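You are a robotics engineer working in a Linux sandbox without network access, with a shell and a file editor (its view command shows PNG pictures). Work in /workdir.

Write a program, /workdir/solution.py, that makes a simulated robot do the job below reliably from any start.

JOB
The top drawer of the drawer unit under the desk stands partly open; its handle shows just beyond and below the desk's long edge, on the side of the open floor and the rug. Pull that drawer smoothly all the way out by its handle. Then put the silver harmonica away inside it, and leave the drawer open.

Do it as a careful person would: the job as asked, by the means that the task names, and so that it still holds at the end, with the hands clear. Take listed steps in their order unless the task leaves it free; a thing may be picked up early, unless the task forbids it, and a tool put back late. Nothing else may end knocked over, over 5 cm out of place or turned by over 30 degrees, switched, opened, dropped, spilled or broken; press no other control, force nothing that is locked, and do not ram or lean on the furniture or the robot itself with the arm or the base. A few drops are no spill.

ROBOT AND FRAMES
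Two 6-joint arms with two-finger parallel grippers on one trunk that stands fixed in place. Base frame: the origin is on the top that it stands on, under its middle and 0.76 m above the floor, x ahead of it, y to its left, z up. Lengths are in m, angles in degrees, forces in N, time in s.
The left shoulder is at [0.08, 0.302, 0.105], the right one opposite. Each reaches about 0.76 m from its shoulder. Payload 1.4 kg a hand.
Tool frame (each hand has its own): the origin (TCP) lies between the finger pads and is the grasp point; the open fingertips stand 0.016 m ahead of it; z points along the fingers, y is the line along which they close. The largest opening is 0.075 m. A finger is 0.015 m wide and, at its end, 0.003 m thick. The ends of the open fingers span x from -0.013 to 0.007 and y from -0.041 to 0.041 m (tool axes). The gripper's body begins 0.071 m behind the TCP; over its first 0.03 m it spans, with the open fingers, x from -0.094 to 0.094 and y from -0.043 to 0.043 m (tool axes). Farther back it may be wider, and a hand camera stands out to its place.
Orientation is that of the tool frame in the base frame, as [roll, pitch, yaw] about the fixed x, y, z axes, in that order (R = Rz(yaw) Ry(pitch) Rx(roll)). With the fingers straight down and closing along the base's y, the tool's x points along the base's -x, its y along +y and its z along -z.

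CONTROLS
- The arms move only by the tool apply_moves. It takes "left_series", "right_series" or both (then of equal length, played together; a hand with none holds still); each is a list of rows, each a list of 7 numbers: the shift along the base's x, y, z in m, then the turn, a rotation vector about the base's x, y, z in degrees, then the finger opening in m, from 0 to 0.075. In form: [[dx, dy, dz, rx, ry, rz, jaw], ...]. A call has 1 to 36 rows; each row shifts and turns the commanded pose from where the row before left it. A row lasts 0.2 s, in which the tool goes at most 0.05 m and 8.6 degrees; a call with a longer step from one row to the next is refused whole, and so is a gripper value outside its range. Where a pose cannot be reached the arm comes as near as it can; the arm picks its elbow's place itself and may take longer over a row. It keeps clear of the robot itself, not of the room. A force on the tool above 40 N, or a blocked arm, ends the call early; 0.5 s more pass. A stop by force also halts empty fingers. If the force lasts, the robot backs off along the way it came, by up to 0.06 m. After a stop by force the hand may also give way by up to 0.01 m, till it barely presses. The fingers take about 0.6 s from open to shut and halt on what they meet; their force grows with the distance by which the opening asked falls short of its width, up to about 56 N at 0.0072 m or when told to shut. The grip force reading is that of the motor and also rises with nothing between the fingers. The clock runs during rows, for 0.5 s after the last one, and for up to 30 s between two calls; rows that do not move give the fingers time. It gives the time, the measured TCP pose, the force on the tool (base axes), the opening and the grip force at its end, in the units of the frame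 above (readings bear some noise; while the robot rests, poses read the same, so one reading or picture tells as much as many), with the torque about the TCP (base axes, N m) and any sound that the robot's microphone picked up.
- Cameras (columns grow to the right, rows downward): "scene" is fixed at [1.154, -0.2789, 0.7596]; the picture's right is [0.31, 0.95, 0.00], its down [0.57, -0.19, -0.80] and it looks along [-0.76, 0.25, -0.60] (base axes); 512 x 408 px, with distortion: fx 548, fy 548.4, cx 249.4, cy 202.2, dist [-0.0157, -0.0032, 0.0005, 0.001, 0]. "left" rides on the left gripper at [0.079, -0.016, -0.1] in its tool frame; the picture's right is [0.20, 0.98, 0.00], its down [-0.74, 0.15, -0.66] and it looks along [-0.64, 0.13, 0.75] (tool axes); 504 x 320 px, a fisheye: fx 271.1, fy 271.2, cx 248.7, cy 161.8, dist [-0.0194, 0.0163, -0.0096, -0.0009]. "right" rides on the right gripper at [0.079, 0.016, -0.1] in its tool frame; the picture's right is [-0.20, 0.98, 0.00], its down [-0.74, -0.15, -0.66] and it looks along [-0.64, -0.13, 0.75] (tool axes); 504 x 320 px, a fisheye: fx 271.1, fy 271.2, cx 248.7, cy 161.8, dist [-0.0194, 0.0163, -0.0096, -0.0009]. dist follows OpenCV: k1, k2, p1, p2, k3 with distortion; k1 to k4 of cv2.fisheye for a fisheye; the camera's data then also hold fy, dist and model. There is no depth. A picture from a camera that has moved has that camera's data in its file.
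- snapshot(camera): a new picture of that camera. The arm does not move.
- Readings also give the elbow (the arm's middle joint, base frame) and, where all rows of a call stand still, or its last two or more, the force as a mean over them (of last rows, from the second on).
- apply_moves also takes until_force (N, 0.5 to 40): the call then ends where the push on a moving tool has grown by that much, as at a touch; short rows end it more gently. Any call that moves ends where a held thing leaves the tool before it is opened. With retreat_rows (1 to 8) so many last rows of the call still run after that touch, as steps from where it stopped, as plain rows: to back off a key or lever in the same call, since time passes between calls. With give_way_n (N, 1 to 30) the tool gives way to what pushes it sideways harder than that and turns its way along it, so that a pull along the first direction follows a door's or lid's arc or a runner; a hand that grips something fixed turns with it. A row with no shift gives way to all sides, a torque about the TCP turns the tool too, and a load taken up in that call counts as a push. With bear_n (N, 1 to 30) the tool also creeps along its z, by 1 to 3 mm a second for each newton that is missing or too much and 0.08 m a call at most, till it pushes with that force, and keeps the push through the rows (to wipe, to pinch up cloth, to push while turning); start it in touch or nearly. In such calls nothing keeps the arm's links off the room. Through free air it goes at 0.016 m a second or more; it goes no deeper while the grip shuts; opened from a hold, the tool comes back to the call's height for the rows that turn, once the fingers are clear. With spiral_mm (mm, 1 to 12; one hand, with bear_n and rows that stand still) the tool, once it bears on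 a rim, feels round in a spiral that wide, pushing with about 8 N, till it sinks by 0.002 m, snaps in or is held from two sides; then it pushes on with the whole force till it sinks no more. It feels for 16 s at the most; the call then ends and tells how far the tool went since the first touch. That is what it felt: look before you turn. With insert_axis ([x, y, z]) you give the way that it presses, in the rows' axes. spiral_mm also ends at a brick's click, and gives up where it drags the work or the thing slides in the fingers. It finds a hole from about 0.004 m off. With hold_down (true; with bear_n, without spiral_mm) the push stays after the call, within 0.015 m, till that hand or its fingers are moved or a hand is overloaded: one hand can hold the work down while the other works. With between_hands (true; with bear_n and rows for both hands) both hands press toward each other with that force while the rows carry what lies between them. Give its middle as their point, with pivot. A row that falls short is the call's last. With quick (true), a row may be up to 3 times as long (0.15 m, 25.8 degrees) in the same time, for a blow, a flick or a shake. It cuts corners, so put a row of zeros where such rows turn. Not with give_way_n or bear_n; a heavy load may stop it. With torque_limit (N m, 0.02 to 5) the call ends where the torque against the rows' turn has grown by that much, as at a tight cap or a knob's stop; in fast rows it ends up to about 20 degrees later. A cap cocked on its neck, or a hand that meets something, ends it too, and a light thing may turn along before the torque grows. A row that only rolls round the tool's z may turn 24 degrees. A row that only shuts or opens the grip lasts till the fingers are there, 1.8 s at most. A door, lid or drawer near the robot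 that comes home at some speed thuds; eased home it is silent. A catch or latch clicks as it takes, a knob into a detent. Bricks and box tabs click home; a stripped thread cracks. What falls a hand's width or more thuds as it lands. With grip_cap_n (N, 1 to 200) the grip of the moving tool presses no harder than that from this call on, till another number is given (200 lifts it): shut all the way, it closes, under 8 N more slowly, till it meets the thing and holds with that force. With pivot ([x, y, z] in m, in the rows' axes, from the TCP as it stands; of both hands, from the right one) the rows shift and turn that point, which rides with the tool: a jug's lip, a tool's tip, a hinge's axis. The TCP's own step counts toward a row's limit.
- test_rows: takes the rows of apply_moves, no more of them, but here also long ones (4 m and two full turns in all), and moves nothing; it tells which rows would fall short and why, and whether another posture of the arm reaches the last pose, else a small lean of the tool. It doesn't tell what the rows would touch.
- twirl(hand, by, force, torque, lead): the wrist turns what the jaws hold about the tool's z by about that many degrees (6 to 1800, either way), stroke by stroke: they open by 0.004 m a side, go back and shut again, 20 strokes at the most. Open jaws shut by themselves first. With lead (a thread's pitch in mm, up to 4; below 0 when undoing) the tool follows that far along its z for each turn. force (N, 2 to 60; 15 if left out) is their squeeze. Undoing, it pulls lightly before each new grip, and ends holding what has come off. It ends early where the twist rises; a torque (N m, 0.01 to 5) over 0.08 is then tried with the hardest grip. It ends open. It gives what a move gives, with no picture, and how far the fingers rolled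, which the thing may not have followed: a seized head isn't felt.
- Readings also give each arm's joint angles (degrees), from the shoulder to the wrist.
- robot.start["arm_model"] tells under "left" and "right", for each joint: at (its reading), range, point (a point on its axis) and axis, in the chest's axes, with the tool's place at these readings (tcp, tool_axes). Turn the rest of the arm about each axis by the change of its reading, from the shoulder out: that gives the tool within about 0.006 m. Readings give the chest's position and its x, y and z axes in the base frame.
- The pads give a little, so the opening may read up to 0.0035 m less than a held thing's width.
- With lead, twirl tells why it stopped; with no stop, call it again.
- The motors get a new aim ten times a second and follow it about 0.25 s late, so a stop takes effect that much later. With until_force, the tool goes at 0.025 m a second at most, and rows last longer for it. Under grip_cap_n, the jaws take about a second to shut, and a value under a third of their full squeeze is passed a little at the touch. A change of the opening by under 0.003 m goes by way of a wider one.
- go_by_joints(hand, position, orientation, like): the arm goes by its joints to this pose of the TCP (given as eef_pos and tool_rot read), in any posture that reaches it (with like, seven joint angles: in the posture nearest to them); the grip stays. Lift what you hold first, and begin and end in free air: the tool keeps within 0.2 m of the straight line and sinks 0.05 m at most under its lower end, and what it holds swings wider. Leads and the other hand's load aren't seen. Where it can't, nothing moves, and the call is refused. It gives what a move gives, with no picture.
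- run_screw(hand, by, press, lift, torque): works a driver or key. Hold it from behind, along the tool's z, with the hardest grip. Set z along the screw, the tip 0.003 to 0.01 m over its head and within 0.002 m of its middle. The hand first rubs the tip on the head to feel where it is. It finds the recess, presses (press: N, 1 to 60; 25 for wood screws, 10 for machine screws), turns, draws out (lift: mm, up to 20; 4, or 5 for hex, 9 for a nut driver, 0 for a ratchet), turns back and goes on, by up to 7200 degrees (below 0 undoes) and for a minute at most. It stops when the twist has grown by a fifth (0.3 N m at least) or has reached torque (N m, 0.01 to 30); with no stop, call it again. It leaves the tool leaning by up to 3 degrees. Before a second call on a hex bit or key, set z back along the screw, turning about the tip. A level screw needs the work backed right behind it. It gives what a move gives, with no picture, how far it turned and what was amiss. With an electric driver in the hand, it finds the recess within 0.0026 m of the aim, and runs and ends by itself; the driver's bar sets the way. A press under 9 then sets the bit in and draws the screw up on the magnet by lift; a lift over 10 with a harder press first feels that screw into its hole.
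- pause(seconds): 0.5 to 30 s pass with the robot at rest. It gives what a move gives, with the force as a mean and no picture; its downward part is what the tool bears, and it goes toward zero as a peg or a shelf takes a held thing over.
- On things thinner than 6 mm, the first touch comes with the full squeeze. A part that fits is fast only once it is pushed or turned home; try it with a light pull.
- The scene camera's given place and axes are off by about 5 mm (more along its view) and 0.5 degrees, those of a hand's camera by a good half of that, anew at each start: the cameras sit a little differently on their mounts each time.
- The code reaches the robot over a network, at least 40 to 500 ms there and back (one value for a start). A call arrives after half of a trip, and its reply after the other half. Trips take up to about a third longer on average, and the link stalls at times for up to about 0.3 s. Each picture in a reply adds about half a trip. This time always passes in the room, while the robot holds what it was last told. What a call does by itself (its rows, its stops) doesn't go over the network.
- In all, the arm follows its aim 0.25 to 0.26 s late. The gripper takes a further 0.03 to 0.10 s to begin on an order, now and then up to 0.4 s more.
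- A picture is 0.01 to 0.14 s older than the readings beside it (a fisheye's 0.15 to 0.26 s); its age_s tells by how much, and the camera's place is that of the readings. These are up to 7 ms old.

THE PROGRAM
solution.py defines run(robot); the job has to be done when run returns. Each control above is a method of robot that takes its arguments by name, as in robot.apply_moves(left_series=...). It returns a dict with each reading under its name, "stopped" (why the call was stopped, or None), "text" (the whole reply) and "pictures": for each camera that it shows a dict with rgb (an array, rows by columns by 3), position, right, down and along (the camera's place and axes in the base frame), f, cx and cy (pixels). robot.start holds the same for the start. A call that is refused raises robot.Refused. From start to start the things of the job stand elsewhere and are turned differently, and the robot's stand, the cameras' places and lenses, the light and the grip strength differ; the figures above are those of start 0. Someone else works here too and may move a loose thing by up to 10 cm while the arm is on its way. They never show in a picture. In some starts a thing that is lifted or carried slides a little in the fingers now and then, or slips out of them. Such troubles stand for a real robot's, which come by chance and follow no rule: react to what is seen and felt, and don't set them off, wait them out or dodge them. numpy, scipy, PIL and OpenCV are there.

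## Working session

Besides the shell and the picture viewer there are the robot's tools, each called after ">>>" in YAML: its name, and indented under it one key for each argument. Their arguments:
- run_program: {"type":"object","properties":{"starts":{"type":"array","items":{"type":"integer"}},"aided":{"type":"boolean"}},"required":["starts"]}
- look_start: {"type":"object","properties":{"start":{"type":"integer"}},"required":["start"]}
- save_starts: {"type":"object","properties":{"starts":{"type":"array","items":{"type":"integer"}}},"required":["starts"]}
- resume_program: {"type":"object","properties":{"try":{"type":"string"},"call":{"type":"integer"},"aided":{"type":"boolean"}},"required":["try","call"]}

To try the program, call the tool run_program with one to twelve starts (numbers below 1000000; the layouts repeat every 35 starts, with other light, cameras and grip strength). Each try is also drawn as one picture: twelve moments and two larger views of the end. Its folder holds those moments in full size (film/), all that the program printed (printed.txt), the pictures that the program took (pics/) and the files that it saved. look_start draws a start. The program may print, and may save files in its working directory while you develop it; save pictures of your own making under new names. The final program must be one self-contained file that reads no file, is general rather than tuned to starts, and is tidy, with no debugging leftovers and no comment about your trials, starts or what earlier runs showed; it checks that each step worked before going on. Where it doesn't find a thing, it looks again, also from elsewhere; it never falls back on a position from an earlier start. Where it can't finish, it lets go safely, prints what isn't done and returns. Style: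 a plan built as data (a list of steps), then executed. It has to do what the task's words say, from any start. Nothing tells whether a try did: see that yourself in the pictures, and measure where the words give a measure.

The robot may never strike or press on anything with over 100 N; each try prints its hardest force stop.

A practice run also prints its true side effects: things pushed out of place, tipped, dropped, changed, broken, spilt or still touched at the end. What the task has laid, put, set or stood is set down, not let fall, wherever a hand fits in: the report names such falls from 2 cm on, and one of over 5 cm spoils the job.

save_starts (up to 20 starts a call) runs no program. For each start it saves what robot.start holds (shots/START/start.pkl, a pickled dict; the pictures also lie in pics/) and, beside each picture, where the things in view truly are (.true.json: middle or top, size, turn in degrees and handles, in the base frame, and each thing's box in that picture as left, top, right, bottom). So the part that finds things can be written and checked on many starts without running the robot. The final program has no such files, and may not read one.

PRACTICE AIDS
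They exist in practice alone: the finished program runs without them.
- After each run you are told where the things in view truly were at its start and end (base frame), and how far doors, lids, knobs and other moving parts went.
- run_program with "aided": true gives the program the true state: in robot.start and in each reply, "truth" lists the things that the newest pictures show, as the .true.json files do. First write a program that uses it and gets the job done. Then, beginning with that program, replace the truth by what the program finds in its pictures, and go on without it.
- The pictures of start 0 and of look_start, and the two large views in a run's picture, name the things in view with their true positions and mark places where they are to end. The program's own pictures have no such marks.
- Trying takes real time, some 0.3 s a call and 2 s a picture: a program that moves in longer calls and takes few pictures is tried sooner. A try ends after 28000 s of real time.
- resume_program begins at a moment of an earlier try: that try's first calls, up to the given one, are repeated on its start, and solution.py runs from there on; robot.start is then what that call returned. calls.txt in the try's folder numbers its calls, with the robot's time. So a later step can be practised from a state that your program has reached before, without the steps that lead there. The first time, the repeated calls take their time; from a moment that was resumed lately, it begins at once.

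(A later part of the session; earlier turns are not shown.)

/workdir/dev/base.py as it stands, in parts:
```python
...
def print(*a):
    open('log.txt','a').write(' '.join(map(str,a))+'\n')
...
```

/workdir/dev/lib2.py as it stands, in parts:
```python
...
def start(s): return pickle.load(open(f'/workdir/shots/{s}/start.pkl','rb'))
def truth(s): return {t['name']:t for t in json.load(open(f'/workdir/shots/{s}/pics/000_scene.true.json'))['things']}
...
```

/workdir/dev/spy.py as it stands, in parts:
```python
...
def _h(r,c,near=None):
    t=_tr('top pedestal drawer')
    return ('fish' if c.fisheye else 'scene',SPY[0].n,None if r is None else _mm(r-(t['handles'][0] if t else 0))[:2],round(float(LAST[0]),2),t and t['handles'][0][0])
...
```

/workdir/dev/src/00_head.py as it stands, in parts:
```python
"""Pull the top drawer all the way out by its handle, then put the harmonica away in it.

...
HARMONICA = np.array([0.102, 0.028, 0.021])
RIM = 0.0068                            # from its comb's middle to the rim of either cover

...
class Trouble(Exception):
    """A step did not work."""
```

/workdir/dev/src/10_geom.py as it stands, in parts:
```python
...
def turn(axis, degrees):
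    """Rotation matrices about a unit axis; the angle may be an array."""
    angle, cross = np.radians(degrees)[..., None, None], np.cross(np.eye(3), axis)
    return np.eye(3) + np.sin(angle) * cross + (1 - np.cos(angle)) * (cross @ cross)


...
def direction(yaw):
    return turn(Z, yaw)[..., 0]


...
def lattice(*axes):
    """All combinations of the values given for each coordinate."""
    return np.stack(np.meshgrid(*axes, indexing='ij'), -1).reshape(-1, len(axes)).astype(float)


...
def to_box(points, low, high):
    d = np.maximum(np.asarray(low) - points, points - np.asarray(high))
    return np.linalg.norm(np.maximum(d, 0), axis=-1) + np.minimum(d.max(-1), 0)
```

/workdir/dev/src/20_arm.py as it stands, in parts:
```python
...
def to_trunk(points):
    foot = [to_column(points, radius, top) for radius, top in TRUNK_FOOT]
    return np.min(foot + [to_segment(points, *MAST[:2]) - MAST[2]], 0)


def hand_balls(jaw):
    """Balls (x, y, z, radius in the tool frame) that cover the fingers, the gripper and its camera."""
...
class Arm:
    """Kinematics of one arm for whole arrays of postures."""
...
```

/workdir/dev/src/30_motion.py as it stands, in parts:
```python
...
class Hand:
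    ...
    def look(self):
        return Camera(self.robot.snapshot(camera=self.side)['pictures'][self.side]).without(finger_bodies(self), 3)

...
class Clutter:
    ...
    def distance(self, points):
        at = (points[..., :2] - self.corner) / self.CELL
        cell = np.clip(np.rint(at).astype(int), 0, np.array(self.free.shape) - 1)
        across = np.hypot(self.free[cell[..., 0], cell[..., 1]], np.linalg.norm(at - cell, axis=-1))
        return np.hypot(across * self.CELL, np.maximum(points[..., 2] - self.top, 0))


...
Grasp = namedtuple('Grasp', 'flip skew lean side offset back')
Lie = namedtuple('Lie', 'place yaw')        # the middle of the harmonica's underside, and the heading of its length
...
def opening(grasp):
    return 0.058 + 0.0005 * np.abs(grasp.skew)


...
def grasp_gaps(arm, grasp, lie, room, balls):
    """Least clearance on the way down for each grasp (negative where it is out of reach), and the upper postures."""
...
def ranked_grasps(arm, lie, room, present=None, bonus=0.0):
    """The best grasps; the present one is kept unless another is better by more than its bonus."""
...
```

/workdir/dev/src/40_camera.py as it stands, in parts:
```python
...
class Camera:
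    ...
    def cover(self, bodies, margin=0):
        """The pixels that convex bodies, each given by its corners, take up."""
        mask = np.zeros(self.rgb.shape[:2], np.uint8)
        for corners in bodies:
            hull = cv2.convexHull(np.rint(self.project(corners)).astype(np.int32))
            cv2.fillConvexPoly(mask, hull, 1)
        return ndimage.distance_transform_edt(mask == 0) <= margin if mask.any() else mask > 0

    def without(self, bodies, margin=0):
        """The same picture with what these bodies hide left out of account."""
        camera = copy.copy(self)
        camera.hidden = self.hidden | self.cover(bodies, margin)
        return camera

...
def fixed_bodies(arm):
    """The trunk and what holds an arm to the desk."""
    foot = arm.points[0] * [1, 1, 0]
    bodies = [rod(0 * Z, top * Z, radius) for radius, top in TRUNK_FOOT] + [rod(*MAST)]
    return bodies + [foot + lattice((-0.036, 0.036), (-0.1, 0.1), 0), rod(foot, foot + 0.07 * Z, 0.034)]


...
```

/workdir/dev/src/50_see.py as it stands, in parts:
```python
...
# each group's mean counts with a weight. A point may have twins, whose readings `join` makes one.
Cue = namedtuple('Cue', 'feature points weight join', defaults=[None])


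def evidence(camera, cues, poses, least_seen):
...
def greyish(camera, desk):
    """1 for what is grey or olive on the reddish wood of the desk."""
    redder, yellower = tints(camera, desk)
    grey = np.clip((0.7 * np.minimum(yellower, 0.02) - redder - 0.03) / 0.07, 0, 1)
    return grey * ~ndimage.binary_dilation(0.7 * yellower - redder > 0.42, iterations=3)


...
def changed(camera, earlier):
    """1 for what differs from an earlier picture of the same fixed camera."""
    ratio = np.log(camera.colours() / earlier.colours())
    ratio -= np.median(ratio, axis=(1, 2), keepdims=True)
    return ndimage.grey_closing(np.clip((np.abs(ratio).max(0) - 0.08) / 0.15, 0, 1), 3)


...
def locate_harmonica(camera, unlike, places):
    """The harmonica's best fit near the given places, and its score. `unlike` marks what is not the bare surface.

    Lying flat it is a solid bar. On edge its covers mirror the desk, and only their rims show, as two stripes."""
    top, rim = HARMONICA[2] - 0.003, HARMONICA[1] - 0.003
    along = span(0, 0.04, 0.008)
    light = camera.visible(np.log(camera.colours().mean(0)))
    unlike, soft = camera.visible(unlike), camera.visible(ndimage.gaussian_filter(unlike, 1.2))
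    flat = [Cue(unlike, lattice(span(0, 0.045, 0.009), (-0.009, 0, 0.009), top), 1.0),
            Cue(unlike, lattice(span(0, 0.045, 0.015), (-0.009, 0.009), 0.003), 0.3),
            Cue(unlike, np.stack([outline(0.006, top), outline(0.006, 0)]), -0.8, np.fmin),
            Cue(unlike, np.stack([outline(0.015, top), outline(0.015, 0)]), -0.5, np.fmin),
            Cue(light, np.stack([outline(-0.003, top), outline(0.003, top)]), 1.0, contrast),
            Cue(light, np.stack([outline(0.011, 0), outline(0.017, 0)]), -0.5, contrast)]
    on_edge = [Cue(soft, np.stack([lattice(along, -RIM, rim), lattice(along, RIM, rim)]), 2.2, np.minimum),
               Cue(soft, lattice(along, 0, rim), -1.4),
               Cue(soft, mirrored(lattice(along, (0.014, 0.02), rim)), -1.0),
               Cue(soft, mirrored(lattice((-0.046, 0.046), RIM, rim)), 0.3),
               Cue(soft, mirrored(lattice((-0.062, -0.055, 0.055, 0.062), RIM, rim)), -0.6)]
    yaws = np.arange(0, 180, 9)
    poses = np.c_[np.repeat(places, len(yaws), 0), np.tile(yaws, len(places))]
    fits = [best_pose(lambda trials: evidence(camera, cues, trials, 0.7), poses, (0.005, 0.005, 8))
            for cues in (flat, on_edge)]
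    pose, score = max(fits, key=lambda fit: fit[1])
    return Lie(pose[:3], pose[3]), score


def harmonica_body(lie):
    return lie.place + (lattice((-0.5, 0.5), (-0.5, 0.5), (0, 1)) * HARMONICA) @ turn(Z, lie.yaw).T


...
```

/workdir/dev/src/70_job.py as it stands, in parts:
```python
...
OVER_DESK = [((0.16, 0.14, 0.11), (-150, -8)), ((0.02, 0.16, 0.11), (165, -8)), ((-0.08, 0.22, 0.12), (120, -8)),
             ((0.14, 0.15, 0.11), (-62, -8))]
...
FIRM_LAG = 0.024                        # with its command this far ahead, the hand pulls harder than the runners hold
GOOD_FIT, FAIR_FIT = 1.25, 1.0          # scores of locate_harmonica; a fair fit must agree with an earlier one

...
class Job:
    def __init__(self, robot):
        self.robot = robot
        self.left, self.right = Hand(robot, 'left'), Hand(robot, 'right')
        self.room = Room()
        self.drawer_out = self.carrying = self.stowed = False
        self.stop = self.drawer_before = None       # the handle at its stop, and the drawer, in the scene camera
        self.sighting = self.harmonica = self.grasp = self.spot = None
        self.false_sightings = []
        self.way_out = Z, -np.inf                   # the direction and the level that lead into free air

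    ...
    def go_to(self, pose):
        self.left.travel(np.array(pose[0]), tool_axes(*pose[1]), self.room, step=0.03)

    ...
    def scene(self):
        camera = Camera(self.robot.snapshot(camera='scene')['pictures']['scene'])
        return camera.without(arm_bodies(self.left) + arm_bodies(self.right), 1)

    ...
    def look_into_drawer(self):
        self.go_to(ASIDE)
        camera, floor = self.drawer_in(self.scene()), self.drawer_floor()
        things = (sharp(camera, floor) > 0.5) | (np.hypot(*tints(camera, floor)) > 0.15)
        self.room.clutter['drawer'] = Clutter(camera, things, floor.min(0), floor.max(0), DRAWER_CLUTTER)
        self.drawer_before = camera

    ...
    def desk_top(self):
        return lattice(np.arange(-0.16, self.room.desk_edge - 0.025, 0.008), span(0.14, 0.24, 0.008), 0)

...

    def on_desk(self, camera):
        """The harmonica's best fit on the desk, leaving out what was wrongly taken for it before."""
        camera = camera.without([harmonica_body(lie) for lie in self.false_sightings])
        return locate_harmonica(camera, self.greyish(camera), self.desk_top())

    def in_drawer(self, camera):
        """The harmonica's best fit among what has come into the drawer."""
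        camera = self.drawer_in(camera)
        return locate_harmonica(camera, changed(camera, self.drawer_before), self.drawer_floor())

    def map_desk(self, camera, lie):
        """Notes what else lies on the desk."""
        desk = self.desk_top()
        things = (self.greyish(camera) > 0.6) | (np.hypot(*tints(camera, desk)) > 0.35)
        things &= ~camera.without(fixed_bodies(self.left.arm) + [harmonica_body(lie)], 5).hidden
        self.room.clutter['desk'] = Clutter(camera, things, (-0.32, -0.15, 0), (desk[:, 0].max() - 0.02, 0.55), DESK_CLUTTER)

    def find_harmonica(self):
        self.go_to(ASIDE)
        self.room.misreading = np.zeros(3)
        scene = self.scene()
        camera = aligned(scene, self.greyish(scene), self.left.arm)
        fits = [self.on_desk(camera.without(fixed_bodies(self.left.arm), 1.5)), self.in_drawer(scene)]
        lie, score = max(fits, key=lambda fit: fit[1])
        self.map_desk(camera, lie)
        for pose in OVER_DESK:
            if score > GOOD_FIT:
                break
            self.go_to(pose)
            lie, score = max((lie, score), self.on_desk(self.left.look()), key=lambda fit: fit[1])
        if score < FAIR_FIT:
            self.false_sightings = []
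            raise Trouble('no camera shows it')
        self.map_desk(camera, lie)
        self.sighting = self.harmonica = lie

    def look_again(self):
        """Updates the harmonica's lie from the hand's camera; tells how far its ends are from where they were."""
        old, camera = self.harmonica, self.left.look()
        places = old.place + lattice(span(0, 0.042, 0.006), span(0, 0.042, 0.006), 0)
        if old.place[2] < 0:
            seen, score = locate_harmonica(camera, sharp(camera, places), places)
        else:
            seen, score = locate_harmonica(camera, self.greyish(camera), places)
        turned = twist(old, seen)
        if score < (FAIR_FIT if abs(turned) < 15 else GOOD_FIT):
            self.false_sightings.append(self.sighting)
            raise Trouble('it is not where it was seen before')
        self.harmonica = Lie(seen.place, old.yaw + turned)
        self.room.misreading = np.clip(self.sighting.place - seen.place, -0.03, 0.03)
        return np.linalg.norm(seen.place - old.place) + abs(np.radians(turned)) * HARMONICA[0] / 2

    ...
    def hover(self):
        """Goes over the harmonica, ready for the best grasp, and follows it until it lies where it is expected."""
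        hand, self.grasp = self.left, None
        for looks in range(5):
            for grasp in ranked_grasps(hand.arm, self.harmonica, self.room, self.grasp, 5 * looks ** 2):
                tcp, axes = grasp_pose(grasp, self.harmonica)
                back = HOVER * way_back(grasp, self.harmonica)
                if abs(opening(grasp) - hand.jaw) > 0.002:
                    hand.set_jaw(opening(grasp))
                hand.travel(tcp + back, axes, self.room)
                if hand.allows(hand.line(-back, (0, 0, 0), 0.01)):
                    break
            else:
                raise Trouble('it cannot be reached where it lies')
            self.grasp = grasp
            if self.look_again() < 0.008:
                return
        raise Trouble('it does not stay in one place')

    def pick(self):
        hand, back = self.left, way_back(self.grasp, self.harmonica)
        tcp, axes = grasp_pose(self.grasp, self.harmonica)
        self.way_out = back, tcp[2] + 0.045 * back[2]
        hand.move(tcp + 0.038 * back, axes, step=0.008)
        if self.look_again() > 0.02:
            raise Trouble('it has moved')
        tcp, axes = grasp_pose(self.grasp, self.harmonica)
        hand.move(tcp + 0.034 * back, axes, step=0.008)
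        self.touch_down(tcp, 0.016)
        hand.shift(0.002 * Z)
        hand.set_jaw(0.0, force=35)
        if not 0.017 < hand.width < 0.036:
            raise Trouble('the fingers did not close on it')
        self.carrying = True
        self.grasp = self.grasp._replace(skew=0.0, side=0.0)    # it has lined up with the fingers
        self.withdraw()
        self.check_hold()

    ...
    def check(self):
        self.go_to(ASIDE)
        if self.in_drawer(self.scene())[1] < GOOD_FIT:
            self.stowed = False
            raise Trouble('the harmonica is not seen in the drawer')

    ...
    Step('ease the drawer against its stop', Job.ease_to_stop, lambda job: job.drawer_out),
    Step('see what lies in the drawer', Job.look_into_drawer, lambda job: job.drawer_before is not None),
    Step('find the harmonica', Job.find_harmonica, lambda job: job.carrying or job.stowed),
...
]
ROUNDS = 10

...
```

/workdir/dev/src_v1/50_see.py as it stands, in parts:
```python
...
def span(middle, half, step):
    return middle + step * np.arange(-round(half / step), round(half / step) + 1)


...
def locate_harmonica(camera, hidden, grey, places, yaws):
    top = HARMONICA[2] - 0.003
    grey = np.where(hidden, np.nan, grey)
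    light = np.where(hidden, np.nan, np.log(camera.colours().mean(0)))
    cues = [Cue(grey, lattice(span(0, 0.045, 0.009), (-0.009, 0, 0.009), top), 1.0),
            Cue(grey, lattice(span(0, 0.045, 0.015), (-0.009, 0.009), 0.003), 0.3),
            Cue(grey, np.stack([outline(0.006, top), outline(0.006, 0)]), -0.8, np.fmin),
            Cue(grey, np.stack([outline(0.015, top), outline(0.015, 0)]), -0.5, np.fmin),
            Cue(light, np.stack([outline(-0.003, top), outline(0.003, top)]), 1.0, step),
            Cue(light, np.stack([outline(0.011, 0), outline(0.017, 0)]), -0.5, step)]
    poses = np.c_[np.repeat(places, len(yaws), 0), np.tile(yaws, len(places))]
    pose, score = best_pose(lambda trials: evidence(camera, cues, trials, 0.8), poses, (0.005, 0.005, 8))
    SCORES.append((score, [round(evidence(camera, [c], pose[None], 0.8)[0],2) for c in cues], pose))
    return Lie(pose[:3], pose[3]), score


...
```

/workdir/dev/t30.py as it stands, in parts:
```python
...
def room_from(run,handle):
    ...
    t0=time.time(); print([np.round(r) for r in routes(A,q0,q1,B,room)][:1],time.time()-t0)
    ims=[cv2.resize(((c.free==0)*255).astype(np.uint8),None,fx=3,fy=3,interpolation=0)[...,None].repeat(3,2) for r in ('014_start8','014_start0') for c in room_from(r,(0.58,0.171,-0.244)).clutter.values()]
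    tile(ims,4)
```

```bash
cd /workdir/dev; python3 - <<'E'
def sub(f,a,b,n=1):
    s=open(f).read(); assert a in s,(f,a); open(f,'w').write(s.replace(a,b,n))
sub('src/00_head.py','RIM = 0.0068','RIM = 0.0073')
sub('src/50_see.py','''    return ndimage.grey_closing(np.clip((np.abs(ratio).max(0) - 0.08) / 0.15, 0, 1), 3)''','''    return ndimage.grey_closing(np.clip((np.abs(ratio).max(0) - 0.08) / 0.15, 0, 1), 3) * ~earlier.hidden''')
f='src/70_job.py'
sub(f,"self.stop = self.drawer_before = None       # the handle at its stop, and the drawer, in the scene camera","self.stop = None                            # where the scene camera saw the handle at its stop\n        self.before = None                          # its picture from before the harmonica was touched")
sub(f,"self.drawer_before = camera","self.before = camera")
sub(f,"self.drawer_before)","self.before)")
sub(f,"job.drawer_before","job.before")
sub(f,'''    def on_desk(self, camera):
        """The harmonica's best fit on the desk, leaving out what was wrongly taken for it before."""
        camera = camera.without([harmonica_body(lie) for lie in self.false_sightings])
        return locate_harmonica(camera, self.greyish(camera), self.desk_top())
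''','''    def on_desk(self, camera, new=0.0):
        """The harmonica's best fit among what is grey or new on the desk, and was not wrongly taken for it before."""
        camera = camera.without(fixed_bodies(self.left.arm) + [harmonica_body(lie) for lie in self.false_sightings], 1.5)
        return locate_harmonica(camera, np.maximum(self.greyish(camera), new), self.desk_top())
''')
sub(f,'''        fits = [self.on_desk(camera.without(fixed_bodies(self.left.arm), 1.5)), self.in_drawer(scene)]
        lie, score = max(fits, key=lambda fit: fit[1])
        self.map_desk(camera, lie)
        for pose in OVER_DESK:
            if score > GOOD_FIT:
                break
            self.go_to(pose)
            lie, score = max((lie, score), self.on_desk(self.left.look()), key=lambda fit: fit[1])
        if score < FAIR_FIT:
            self.false_sightings = []
            raise Trouble('no camera shows it')
        self.map_desk(camera, lie)
        self.sighting = self.harmonica = lie
''','''        fit = self.on_desk(camera)
        if self.sighting is not None:
            fit = best_of(fit, self.on_desk(camera, changed(scene, self.before)), self.in_drawer(scene))
        self.map_desk(camera, fit.lie)
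        if fit.score < FAIR_FIT:
            fit = self.search_desk()
            self.map_desk(camera, fit.lie)
        if self.sighting is None:
            self.before.hidden = self.before.hidden | camera.cover([harmonica_body(fit.lie)], 4)
        self.sighting = self.harmonica = fit.lie

    def search_desk(self):
        """Looks over the desk with the hand's camera."""
        fits = []
        for pose in OVER_DESK:
            self.go_to(pose)
            fits.append(self.on_desk(self.left.look()))
            if fits[-1].score > SURE_FIT:
                break
        if best_of(*fits).score < FAIR_FIT:
            self.false_sightings = []
            raise Trouble('no camera shows it')
        return best_of(*fits)
''')
sub(f,"GOOD_FIT, FAIR_FIT = 1.25, 1.0          # scores of locate_harmonica; a fair fit must agree with an earlier one","SURE_FIT, GOOD_FIT, FAIR_FIT = 1.5, 1.25, 1.0       # scores of locate_harmonica")
sub(f,'''            else:
                raise Trouble('it cannot be reached where it lies')''','''            else:
                self.false_sightings.append(self.sighting)
                raise Trouble('it cannot be reached where it lies')''')
sub(f,"self.look_again() < 0.008","self.look_again() < 0.015")
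sub(f,"self.look_again() > 0.02:","self.look_again() > 0.025:")
sub(f,"self.in_drawer(self.scene())[1] < GOOD_FIT","self.in_drawer(self.scene()).score < GOOD_FIT")
sub(f,"ROUNDS = 10","ROUNDS = 12")
f='src/50_see.py'
sub(f,'''    return Lie(pose[:3], pose[3]), score
''','''    return Fit(Lie(pose[:3], pose[3]), score)


def best_of(*fits):
    return max(fits, key=lambda fit: fit.score)
''')
sub(f,'''defaults=[None])
''','''defaults=[None])
Fit = namedtuple('Fit', 'lie score')
''')
sub(f,'trials, 0.7), poses, (0.005','trials, 0.8), poses, (0.005')
E
cat > t34.py <<'E'
from t30 import *
rng=np.random.default_rng(int(sys.argv[1])); n=0; res=[]
while n<60:
    s=rng.integers(25); st=start(s); A=Arm(st,'left'); T=np.array(truth(s)['top pedestal drawer']['handles'][0]); H=truth(s)['harmonica']
    room=room_from('014_start0',T+[0.245,0,0]); sh=T[:2]-[0.328,0.22]
    for c in room.clutter.values(): c.corner=c.corner+sh
    lie=Lie(np.array(H['centre'])*[1,1,0]+rng.uniform(0.04,0.1)*direction(rng.uniform(0,360)),H['yaw']+rng.normal(0,10))
    P=lie.place+lattice(span(0,0.05,0.01),(-0.014,0.014),0.01)@turn(Z,lie.yaw).T
    if to_trunk(P).min()<0.005 or P[:,0].max()>T[0]-0.17 or to_box(P,(0.024,0.2,0),(0.096,0.4,0.05)).min()<0 or room.clutter['desk'].distance(P).min()<0.005: continue
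    n+=1; gs=ranked_grasps(A,lie,room)
    gap=grasp_gaps(A,Grasp(*np.array(gs[0])[:,None]),lie,room,hand_balls(opening(gs[0])))[0][0] if gs else -1
    res.append(gap)
    if gap<0.012: print(lie.place[:2].round(3),round(lie.yaw)%180,np.array(gs[0]).tolist() if gs else None,round(1000*gap),'trunk',round(1000*to_trunk(P).min()))
print((np.array(res)<0).mean(),(np.array(res)<0.012).mean())
E
(OMP_NUM_THREADS=1 python3 t34.py 0 > o0.txt & OMP_NUM_THREADS=1 python3 t34.py 1 > o1.txt; wait); cat o0.txt o1.txt; sh mk.sh devrun.py spy.py
```

```text
[0.053 0.057] 135 [0.0, -32.0, -35.0, -7.0, -0.03, 2.5] 8 trunk 11
[-0.036  0.289] 34 [0.0, 8.0, 0.0, 7.0, 0.01, 0.0] 8 trunk 207
0.0 0.03333333333333333
[-0.005  0.25 ] 87 None -1000 trunk 147
[0.092 0.18 ] 41 [0.0, 24.0, 12.0, -7.0, 0.02, 6.0] 7 trunk 98
[-0.059  0.309] 26 [0.0, 16.0, 0.0, -7.0, 0.01, 0.0] 12 trunk 238
[ 0.07  -0.037] 71 [180.0, 24.0, 0.0, -7.0, -0.03, 0.0] 8 trunk 12
[-0.027  0.266] 90 [0.0, -8.0, 32.0, 7.0, 0.0, 16.0] 12 trunk 163
0.016666666666666666 0.08333333333333333
```

>>> run_program:
  starts: [0,8,10,15]
  aided: true

```text
start 0: the program ran to its end; ended at 165 s after 88 calls; force stops 0; side effects: none; picture: runs/018_start0/film.png
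truly, at the start (base frame, m): top pedestal drawer middle [0.087, 0.22, -0.257], slid to 0.21 (shut 0.0, open 0.455); harmonica middle [0.036, 0.125, 0.011], turned -35.0 degrees; top pedestal drawer inside top [0.027, 0.22, -0.27], turned 90.0 degrees; forward arrow key middle [0.435, -0.614, 0.009], slid to -0.0 (shut 0.0, open 0.002); down arrow key middle [0.453, -0.613, 0.009], slid to -0.0 (shut 0.0, open 0.002); back arrow key middle [0.471, -0.611, 0.009], slid to -0.0 (shut 0.0, open 0.002); menu key middle [0.49, -0.61, 0.009], slid to -0.0 (shut 0.0, open 0.002); second alt key middle [0.51, -0.608, 0.009], slid to -0.0 (shut 0.0, open 0.002); second shift key middle [0.443, -0.632, 0.01], slid to -0.0 (shut 0.0, open 0.002); up arrow key middle [0.468, -0.63, 0.01], slid to -0.0 (shut 0.0, open 0.002); slash key middle [0.487, -0.628, 0.01], slid to -0.0 (shut 0.0, open 0.002); full stop key middle [0.505, -0.627, 0.01], slid to -0.0 (shut 0.0, open 0.002); comma key middle [0.523, -0.626, 0.01], slid to -0.0 (shut 0.0, open 0.002); space key middle [0.57, -0.604, 0.009], slid to -0.0 (shut 0.0, open 0.002); computer mouse middle [0.303, -0.643, 0.023], turned -172.0 degrees; enter key middle [0.449, -0.65, 0.012], slid to -0.0 (shut 0.0, open 0.002)
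truly, at the end (base frame, m): top pedestal drawer middle [0.332, 0.22, -0.257], slid to 0.455 (shut 0.0, open 0.455); harmonica middle [0.246, 0.297, -0.259], turned -92.0 degrees; top pedestal drawer inside top [0.272, 0.22, -0.27], turned 90.0 degrees; forward arrow key middle [0.435, -0.614, 0.009], slid to -0.0 (shut 0.0, open 0.002); down arrow key middle [0.453, -0.613, 0.009], slid to -0.0 (shut 0.0, open 0.002); back arrow key middle [0.471, -0.611, 0.009], slid to -0.0 (shut 0.0, open 0.002); menu key middle [0.49, -0.61, 0.009], slid to -0.0 (shut 0.0, open 0.002); second alt key middle [0.51, -0.608, 0.009], slid to -0.0 (shut 0.0, open 0.002); second shift key middle [0.443, -0.632, 0.01], slid to -0.0 (shut 0.0, open 0.002); up arrow key middle [0.468, -0.63, 0.01], slid to -0.0 (shut 0.0, open 0.002); slash key middle [0.487, -0.628, 0.01], slid to -0.0 (shut 0.0, open 0.002); full stop key middle [0.505, -0.627, 0.01], slid to -0.0 (shut 0.0, open 0.002); comma key middle [0.523, -0.626, 0.01], slid to -0.0 (shut 0.0, open 0.002); space key middle [0.57, -0.604, 0.009], slid to -0.0 (shut 0.0, open 0.002); computer mouse middle [0.303, -0.643, 0.023], turned -172.0 degrees; enter key middle [0.449, -0.65, 0.012], slid to -0.0 (shut 0.0, open 0.002)
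truly, parts that move: top pedestal drawer slides from 0 (shut) to 455 (open) mm: 210 at the start, 209.9 to 455 on the way, 455 at the end; forward arrow key slides from 0 (shut) to 2 (open) mm: -0 at the start, -0 to -0 on the way, -0 at the end; down arrow key slides from 0 (shut) to 2 (open) mm: -0 at the start, -0 to -0 on the way, -0 at the end; back arrow key slides from 0 (shut) to 2 (open) mm: -0 at the start, -0 to -0 on the way, -0 at the end; menu key slides from 0 (shut) to 2 (open) mm: -0 at the start, -0 to -0 on the way, -0 at the end; second alt key slides from 0 (shut) to 2 (open) mm: -0 at the start, -0 to -0 on the way, -0 at the end; second shift key slides from 0 (shut) to 2 (open) mm: -0 at the start, -0 to -0 on the way, -0 at the end; up arrow key slides from 0 (shut) to 2 (open) mm: -0 at the start, -0 to -0 on the way, -0 at the end
Could not carry the harmonica into the drawer: the left arm was stopped (stopped in row 15 (left hand): the held thing left the tool; the commanded pose is now the measured one).
Done: the drawer is all the way out and the harmonica lies in it.

start 8: the program ran to its end; ended at 189 s after 93 calls; force stops 0; side effects: none; picture: runs/018_start8/film.png
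truly, at the start (base frame, m): top pedestal drawer middle [0.087, 0.17, -0.257], slid to 0.21 (shut 0.0, open 0.455); harmonica middle [-0.057, 0.254, 0.011], turned -147.0 degrees; top pedestal drawer inside top [0.027, 0.17, -0.27], turned 90.0 degrees; sticky notes middle [0.192, 0.07, -0.265], turned 96.0 degrees; memory stick middle [0.178, 0.257, -0.266], turned 145.0 degrees; drive pedal footswitch middle [-0.144, 0.265, 0.046], slid to -0.0 (shut 0.0, open 0.002)
truly, at the end (base frame, m): top pedestal drawer middle [0.332, 0.17, -0.257], slid to 0.455 (shut 0.0, open 0.455); harmonica middle [0.289, 0.278, -0.259], turned -33.0 degrees; top pedestal drawer inside top [0.272, 0.17, -0.27], turned 90.0 degrees; back arrow key middle [0.471, -0.662, 0.009], slid to -0.0 (shut 0.0, open 0.002); down arrow key middle [0.453, -0.663, 0.009], slid to -0.0 (shut 0.0, open 0.002); forward arrow key middle [0.435, -0.664, 0.009], slid to -0.0 (shut 0.0, open 0.002); up arrow key middle [0.468, -0.68, 0.01], slid to -0.0 (shut 0.0, open 0.002); second shift key middle [0.443, -0.682, 0.01], slid to -0.0 (shut 0.0, open 0.002); quote key middle [0.479, -0.698, 0.012], slid to -0.0 (shut 0.0, open 0.002); enter key middle [0.449, -0.7, 0.012], slid to -0.0 (shut 0.0, open 0.002)
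truly, parts that move: top pedestal drawer slides from 0 (shut) to 455 (open) mm: 210 at the start, 210 to 455 on the way, 455 at the end; drive pedal footswitch slides from 0 (shut) to 2 (open) mm: -0 at the start, -0 to -0 on the way, -0 at the end; menu key slides from 0 (shut) to 2 (open) mm: -0 at the start, -0 to -0 on the way, -0 at the end; second alt key slides from 0 (shut) to 2 (open) mm: -0 at the start, -0 to -0 on the way, -0 at the end; back arrow key slides from 0 (shut) to 2 (open) mm: -0 at the start, -0 to -0 on the way, -0 at the end; down arrow key slides from 0 (shut) to 2 (open) mm: -0 at the start, -0 to -0 on the way, -0 at the end; forward arrow key slides from 0 (shut) to 2 (open) mm: -0 at the start, -0 to -0 on the way, -0 at the end; space key slides from 0 (shut) to 2 (open) mm: -0 at the start, -0 to -0 on the way, -0 at the end
Could not pick the harmonica up: it slipped out of the fingers.
Done: the drawer is all the way out and the harmonica lies in it.

start 10: the program ran to its end; ended at 153 s after 67 calls; force stops 0; side effects: none; picture: runs/018_start10/film.png
truly, at the start (base frame, m): top pedestal drawer middle [0.087, 0.12, -0.257], slid to 0.21 (shut 0.0, open 0.455); harmonica middle [0.03, 0.187, 0.011], turned -91.0 degrees; top pedestal drawer inside top [0.027, 0.12, -0.27], turned 90.0 degrees; forward arrow key middle [0.435, -0.714, 0.009], slid to -0.0 (shut 0.0, open 0.002); down arrow key middle [0.453, -0.713, 0.009], slid to -0.0 (shut 0.0, open 0.002); back arrow key middle [0.471, -0.711, 0.009], slid to -0.0 (shut 0.0, open 0.002); menu key middle [0.49, -0.71, 0.009], slid to -0.0 (shut 0.0, open 0.002); second alt key middle [0.51, -0.708, 0.009], slid to -0.0 (shut 0.0, open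 0.002)
truly, at the end (base frame, m): top pedestal drawer middle [0.332, 0.12, -0.257], slid to 0.455 (shut 0.0, open 0.455); harmonica middle [0.27, 0.216, -0.259], turned -15.0 degrees; top pedestal drawer inside top [0.272, 0.12, -0.27], turned 90.0 degrees; forward arrow key middle [0.435, -0.714, 0.009], slid to -0.0 (shut 0.0, open 0.002); down arrow key middle [0.453, -0.713, 0.009], slid to -0.0 (shut 0.0, open 0.002); back arrow key middle [0.471, -0.711, 0.009], slid to -0.0 (shut 0.0, open 0.002); menu key middle [0.49, -0.71, 0.009], slid to -0.0 (shut 0.0, open 0.002); second alt key middle [0.51, -0.708, 0.009], slid to -0.0 (shut 0.0, open 0.002)
truly, parts that move: top pedestal drawer slides from 0 (shut) to 455 (open) mm: 210 at the start, 210 to 455 on the way, 455 at the end; forward arrow key slides from 0 (shut) to 2 (open) mm: -0 at the start, -0 to -0 on the way, -0 at the end; down arrow key slides from 0 (shut) to 2 (open) mm: -0 at the start, -0 to -0 on the way, -0 at the end; back arrow key slides from 0 (shut) to 2 (open) mm: -0 at the start, -0 to -0 on the way, -0 at the end; menu key slides from 0 (shut) to 2 (open) mm: -0 at the start, -0 to -0 on the way, -0 at the end; second alt key slides from 0 (shut) to 2 (open) mm: -0 at the start, -0 to -0 on the way, -0 at the end; drive gain knob turns from 0 (shut) to 270 (open) degrees: 135 at the start, 135 to 135 on the way, 135 at the end; drive tone knob turns from 0 (shut) to 270 (open) degrees: 135 at the start, 135 to 135 on the way, 135 at the end
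Done: the drawer is all the way out and the harmonica lies in it.

start 15: the program ran to its end; ended at 763 s after 371 calls; force stops 0; side effects: none; picture: runs/018_start15/film.png
truly, at the start (base frame, m): top pedestal drawer middle [0.087, 0.22, -0.257], slid to 0.21 (shut 0.0, open 0.455); harmonica middle [0.065, 0.166, 0.011], turned -144.0 degrees; top pedestal drawer inside top [0.027, 0.22, -0.27], turned 90.0 degrees; forward arrow key middle [0.435, -0.614, 0.009], slid to -0.0 (shut 0.0, open 0.002); down arrow key middle [0.453, -0.613, 0.009], slid to -0.0 (shut 0.0, open 0.002); back arrow key middle [0.471, -0.611, 0.009], slid to -0.0 (shut 0.0, open 0.002); menu key middle [0.49, -0.61, 0.009], slid to -0.0 (shut 0.0, open 0.002); second alt key middle [0.51, -0.608, 0.009], slid to -0.0 (shut 0.0, open 0.002); second shift key middle [0.443, -0.632, 0.01], slid to -0.0 (shut 0.0, open 0.002); up arrow key middle [0.468, -0.63, 0.01], slid to -0.0 (shut 0.0, open 0.002); slash key middle [0.487, -0.628, 0.01], slid to -0.0 (shut 0.0, open 0.002); full stop key middle [0.505, -0.627, 0.01], slid to -0.0 (shut 0.0, open 0.002); comma key middle [0.523, -0.626, 0.01], slid to -0.0 (shut 0.0, open 0.002); space key middle [0.57, -0.604, 0.009], slid to -0.0 (shut 0.0, open 0.002); computer mouse middle [0.303, -0.643, 0.023], turned -172.0 degrees; enter key middle [0.449, -0.65, 0.012], slid to -0.0 (shut 0.0, open 0.002)
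truly, at the end (base frame, m): top pedestal drawer middle [0.332, 0.22, -0.257], slid to 0.455 (shut 0.0, open 0.455); harmonica middle [0.088, 0.238, 0.011], turned -144.0 degrees; top pedestal drawer inside top [0.272, 0.22, -0.27], turned 90.0 degrees; forward arrow key middle [0.435, -0.614, 0.009], slid to -0.0 (shut 0.0, open 0.002); down arrow key middle [0.453, -0.613, 0.009], slid to -0.0 (shut 0.0, open 0.002); back arrow key middle [0.471, -0.611, 0.009], slid to -0.0 (shut 0.0, open 0.002); menu key middle [0.49, -0.61, 0.009], slid to -0.0 (shut 0.0, open 0.002); second alt key middle [0.51, -0.608, 0.009], slid to -0.0 (shut 0.0, open 0.002); second shift key middle [0.443, -0.632, 0.01], slid to -0.0 (shut 0.0, open 0.002); up arrow key middle [0.468, -0.63, 0.01], slid to -0.0 (shut 0.0, open 0.002); slash key middle [0.487, -0.628, 0.01], slid to -0.0 (shut 0.0, open 0.002); full stop key middle [0.505, -0.627, 0.01], slid to -0.0 (shut 0.0, open 0.002); comma key middle [0.523, -0.626, 0.01], slid to -0.0 (shut 0.0, open 0.002); space key middle [0.57, -0.604, 0.009], slid to -0.0 (shut 0.0, open 0.002); computer mouse middle [0.303, -0.643, 0.023], turned -172.0 degrees; enter key middle [0.449, -0.65, 0.012], slid to -0.0 (shut 0.0, open 0.002)
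truly, parts that move: top pedestal drawer slides from 0 (shut) to 455 (open) mm: 210 at the start, 210 to 455 on the way, 455 at the end; forward arrow key slides from 0 (shut) to 2 (open) mm: -0 at the start, -0 to -0 on the way, -0 at the end; down arrow key slides from 0 (shut) to 2 (open) mm: -0 at the start, -0 to -0 on the way, -0 at the end; back arrow key slides from 0 (shut) to 2 (open) mm: -0 at the start, -0 to -0 on the way, -0 at the end; menu key slides from 0 (shut) to 2 (open) mm: -0 at the start, -0 to -0 on the way, -0 at the end; second alt key slides from 0 (shut) to 2 (open) mm: -0 at the start, -0 to -0 on the way, -0 at the end; second shift key slides from 0 (shut) to 2 (open) mm: -0 at the start, -0 to -0 on the way, -0 at the end; up arrow key slides from 0 (shut) to 2 (open) mm: -0 at the start, -0 to -0 on the way, -0 at the end
Could not reach over the harmonica: it is not where it was seen before.
Could not reach over the harmonica: it is not where it was seen before.
Could not reach over the harmonica: it cannot be reached where it lies.
Could not reach over the harmonica: it is not where it was seen before.
Could not pick the harmonica up: the fingers did not close on it.
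Could not pick the harmonica up: the fingers did not close on it.
Could not pick the harmonica up: the fingers did not close on it.
Could not pick the harmonica up: the fingers did not close on it.
Could not pick the harmonica up: the fingers did not close on it.
Could not pick the harmonica up: the fingers did not close on it.
Could not pick the harmonica up: the fingers did not close on it.
Could not pick the harmonica up: the fingers did not close on it.
Not done: the harmonica is not put away.
```

```bash
cd /workdir; wc -l dev/src/*.py; cat dev/mk.sh; ls runs | tail -20
```

```text
   32 dev/src/00_head.py
   52 dev/src/10_geom.py
  114 dev/src/20_arm.py
  305 dev/src/30_motion.py
   88 dev/src/40_camera.py
  155 dev/src/50_see.py
  412 dev/src/70_job.py
 1158 total
cd /workdir; (cat dev/src/*.py; for f in "$@"; do cat dev/$f; done) > solution.py; python3 -m py_compile solution.py
008_start10
008_start5
008_start9
009_start9
010_start3
010_start8
010_start9
011_start8
012_start8
013_start8
014_start0
014_start8
015_start0
016_start0
017_start16
017_start9
018_start0
018_start10
018_start15
018_start8
```

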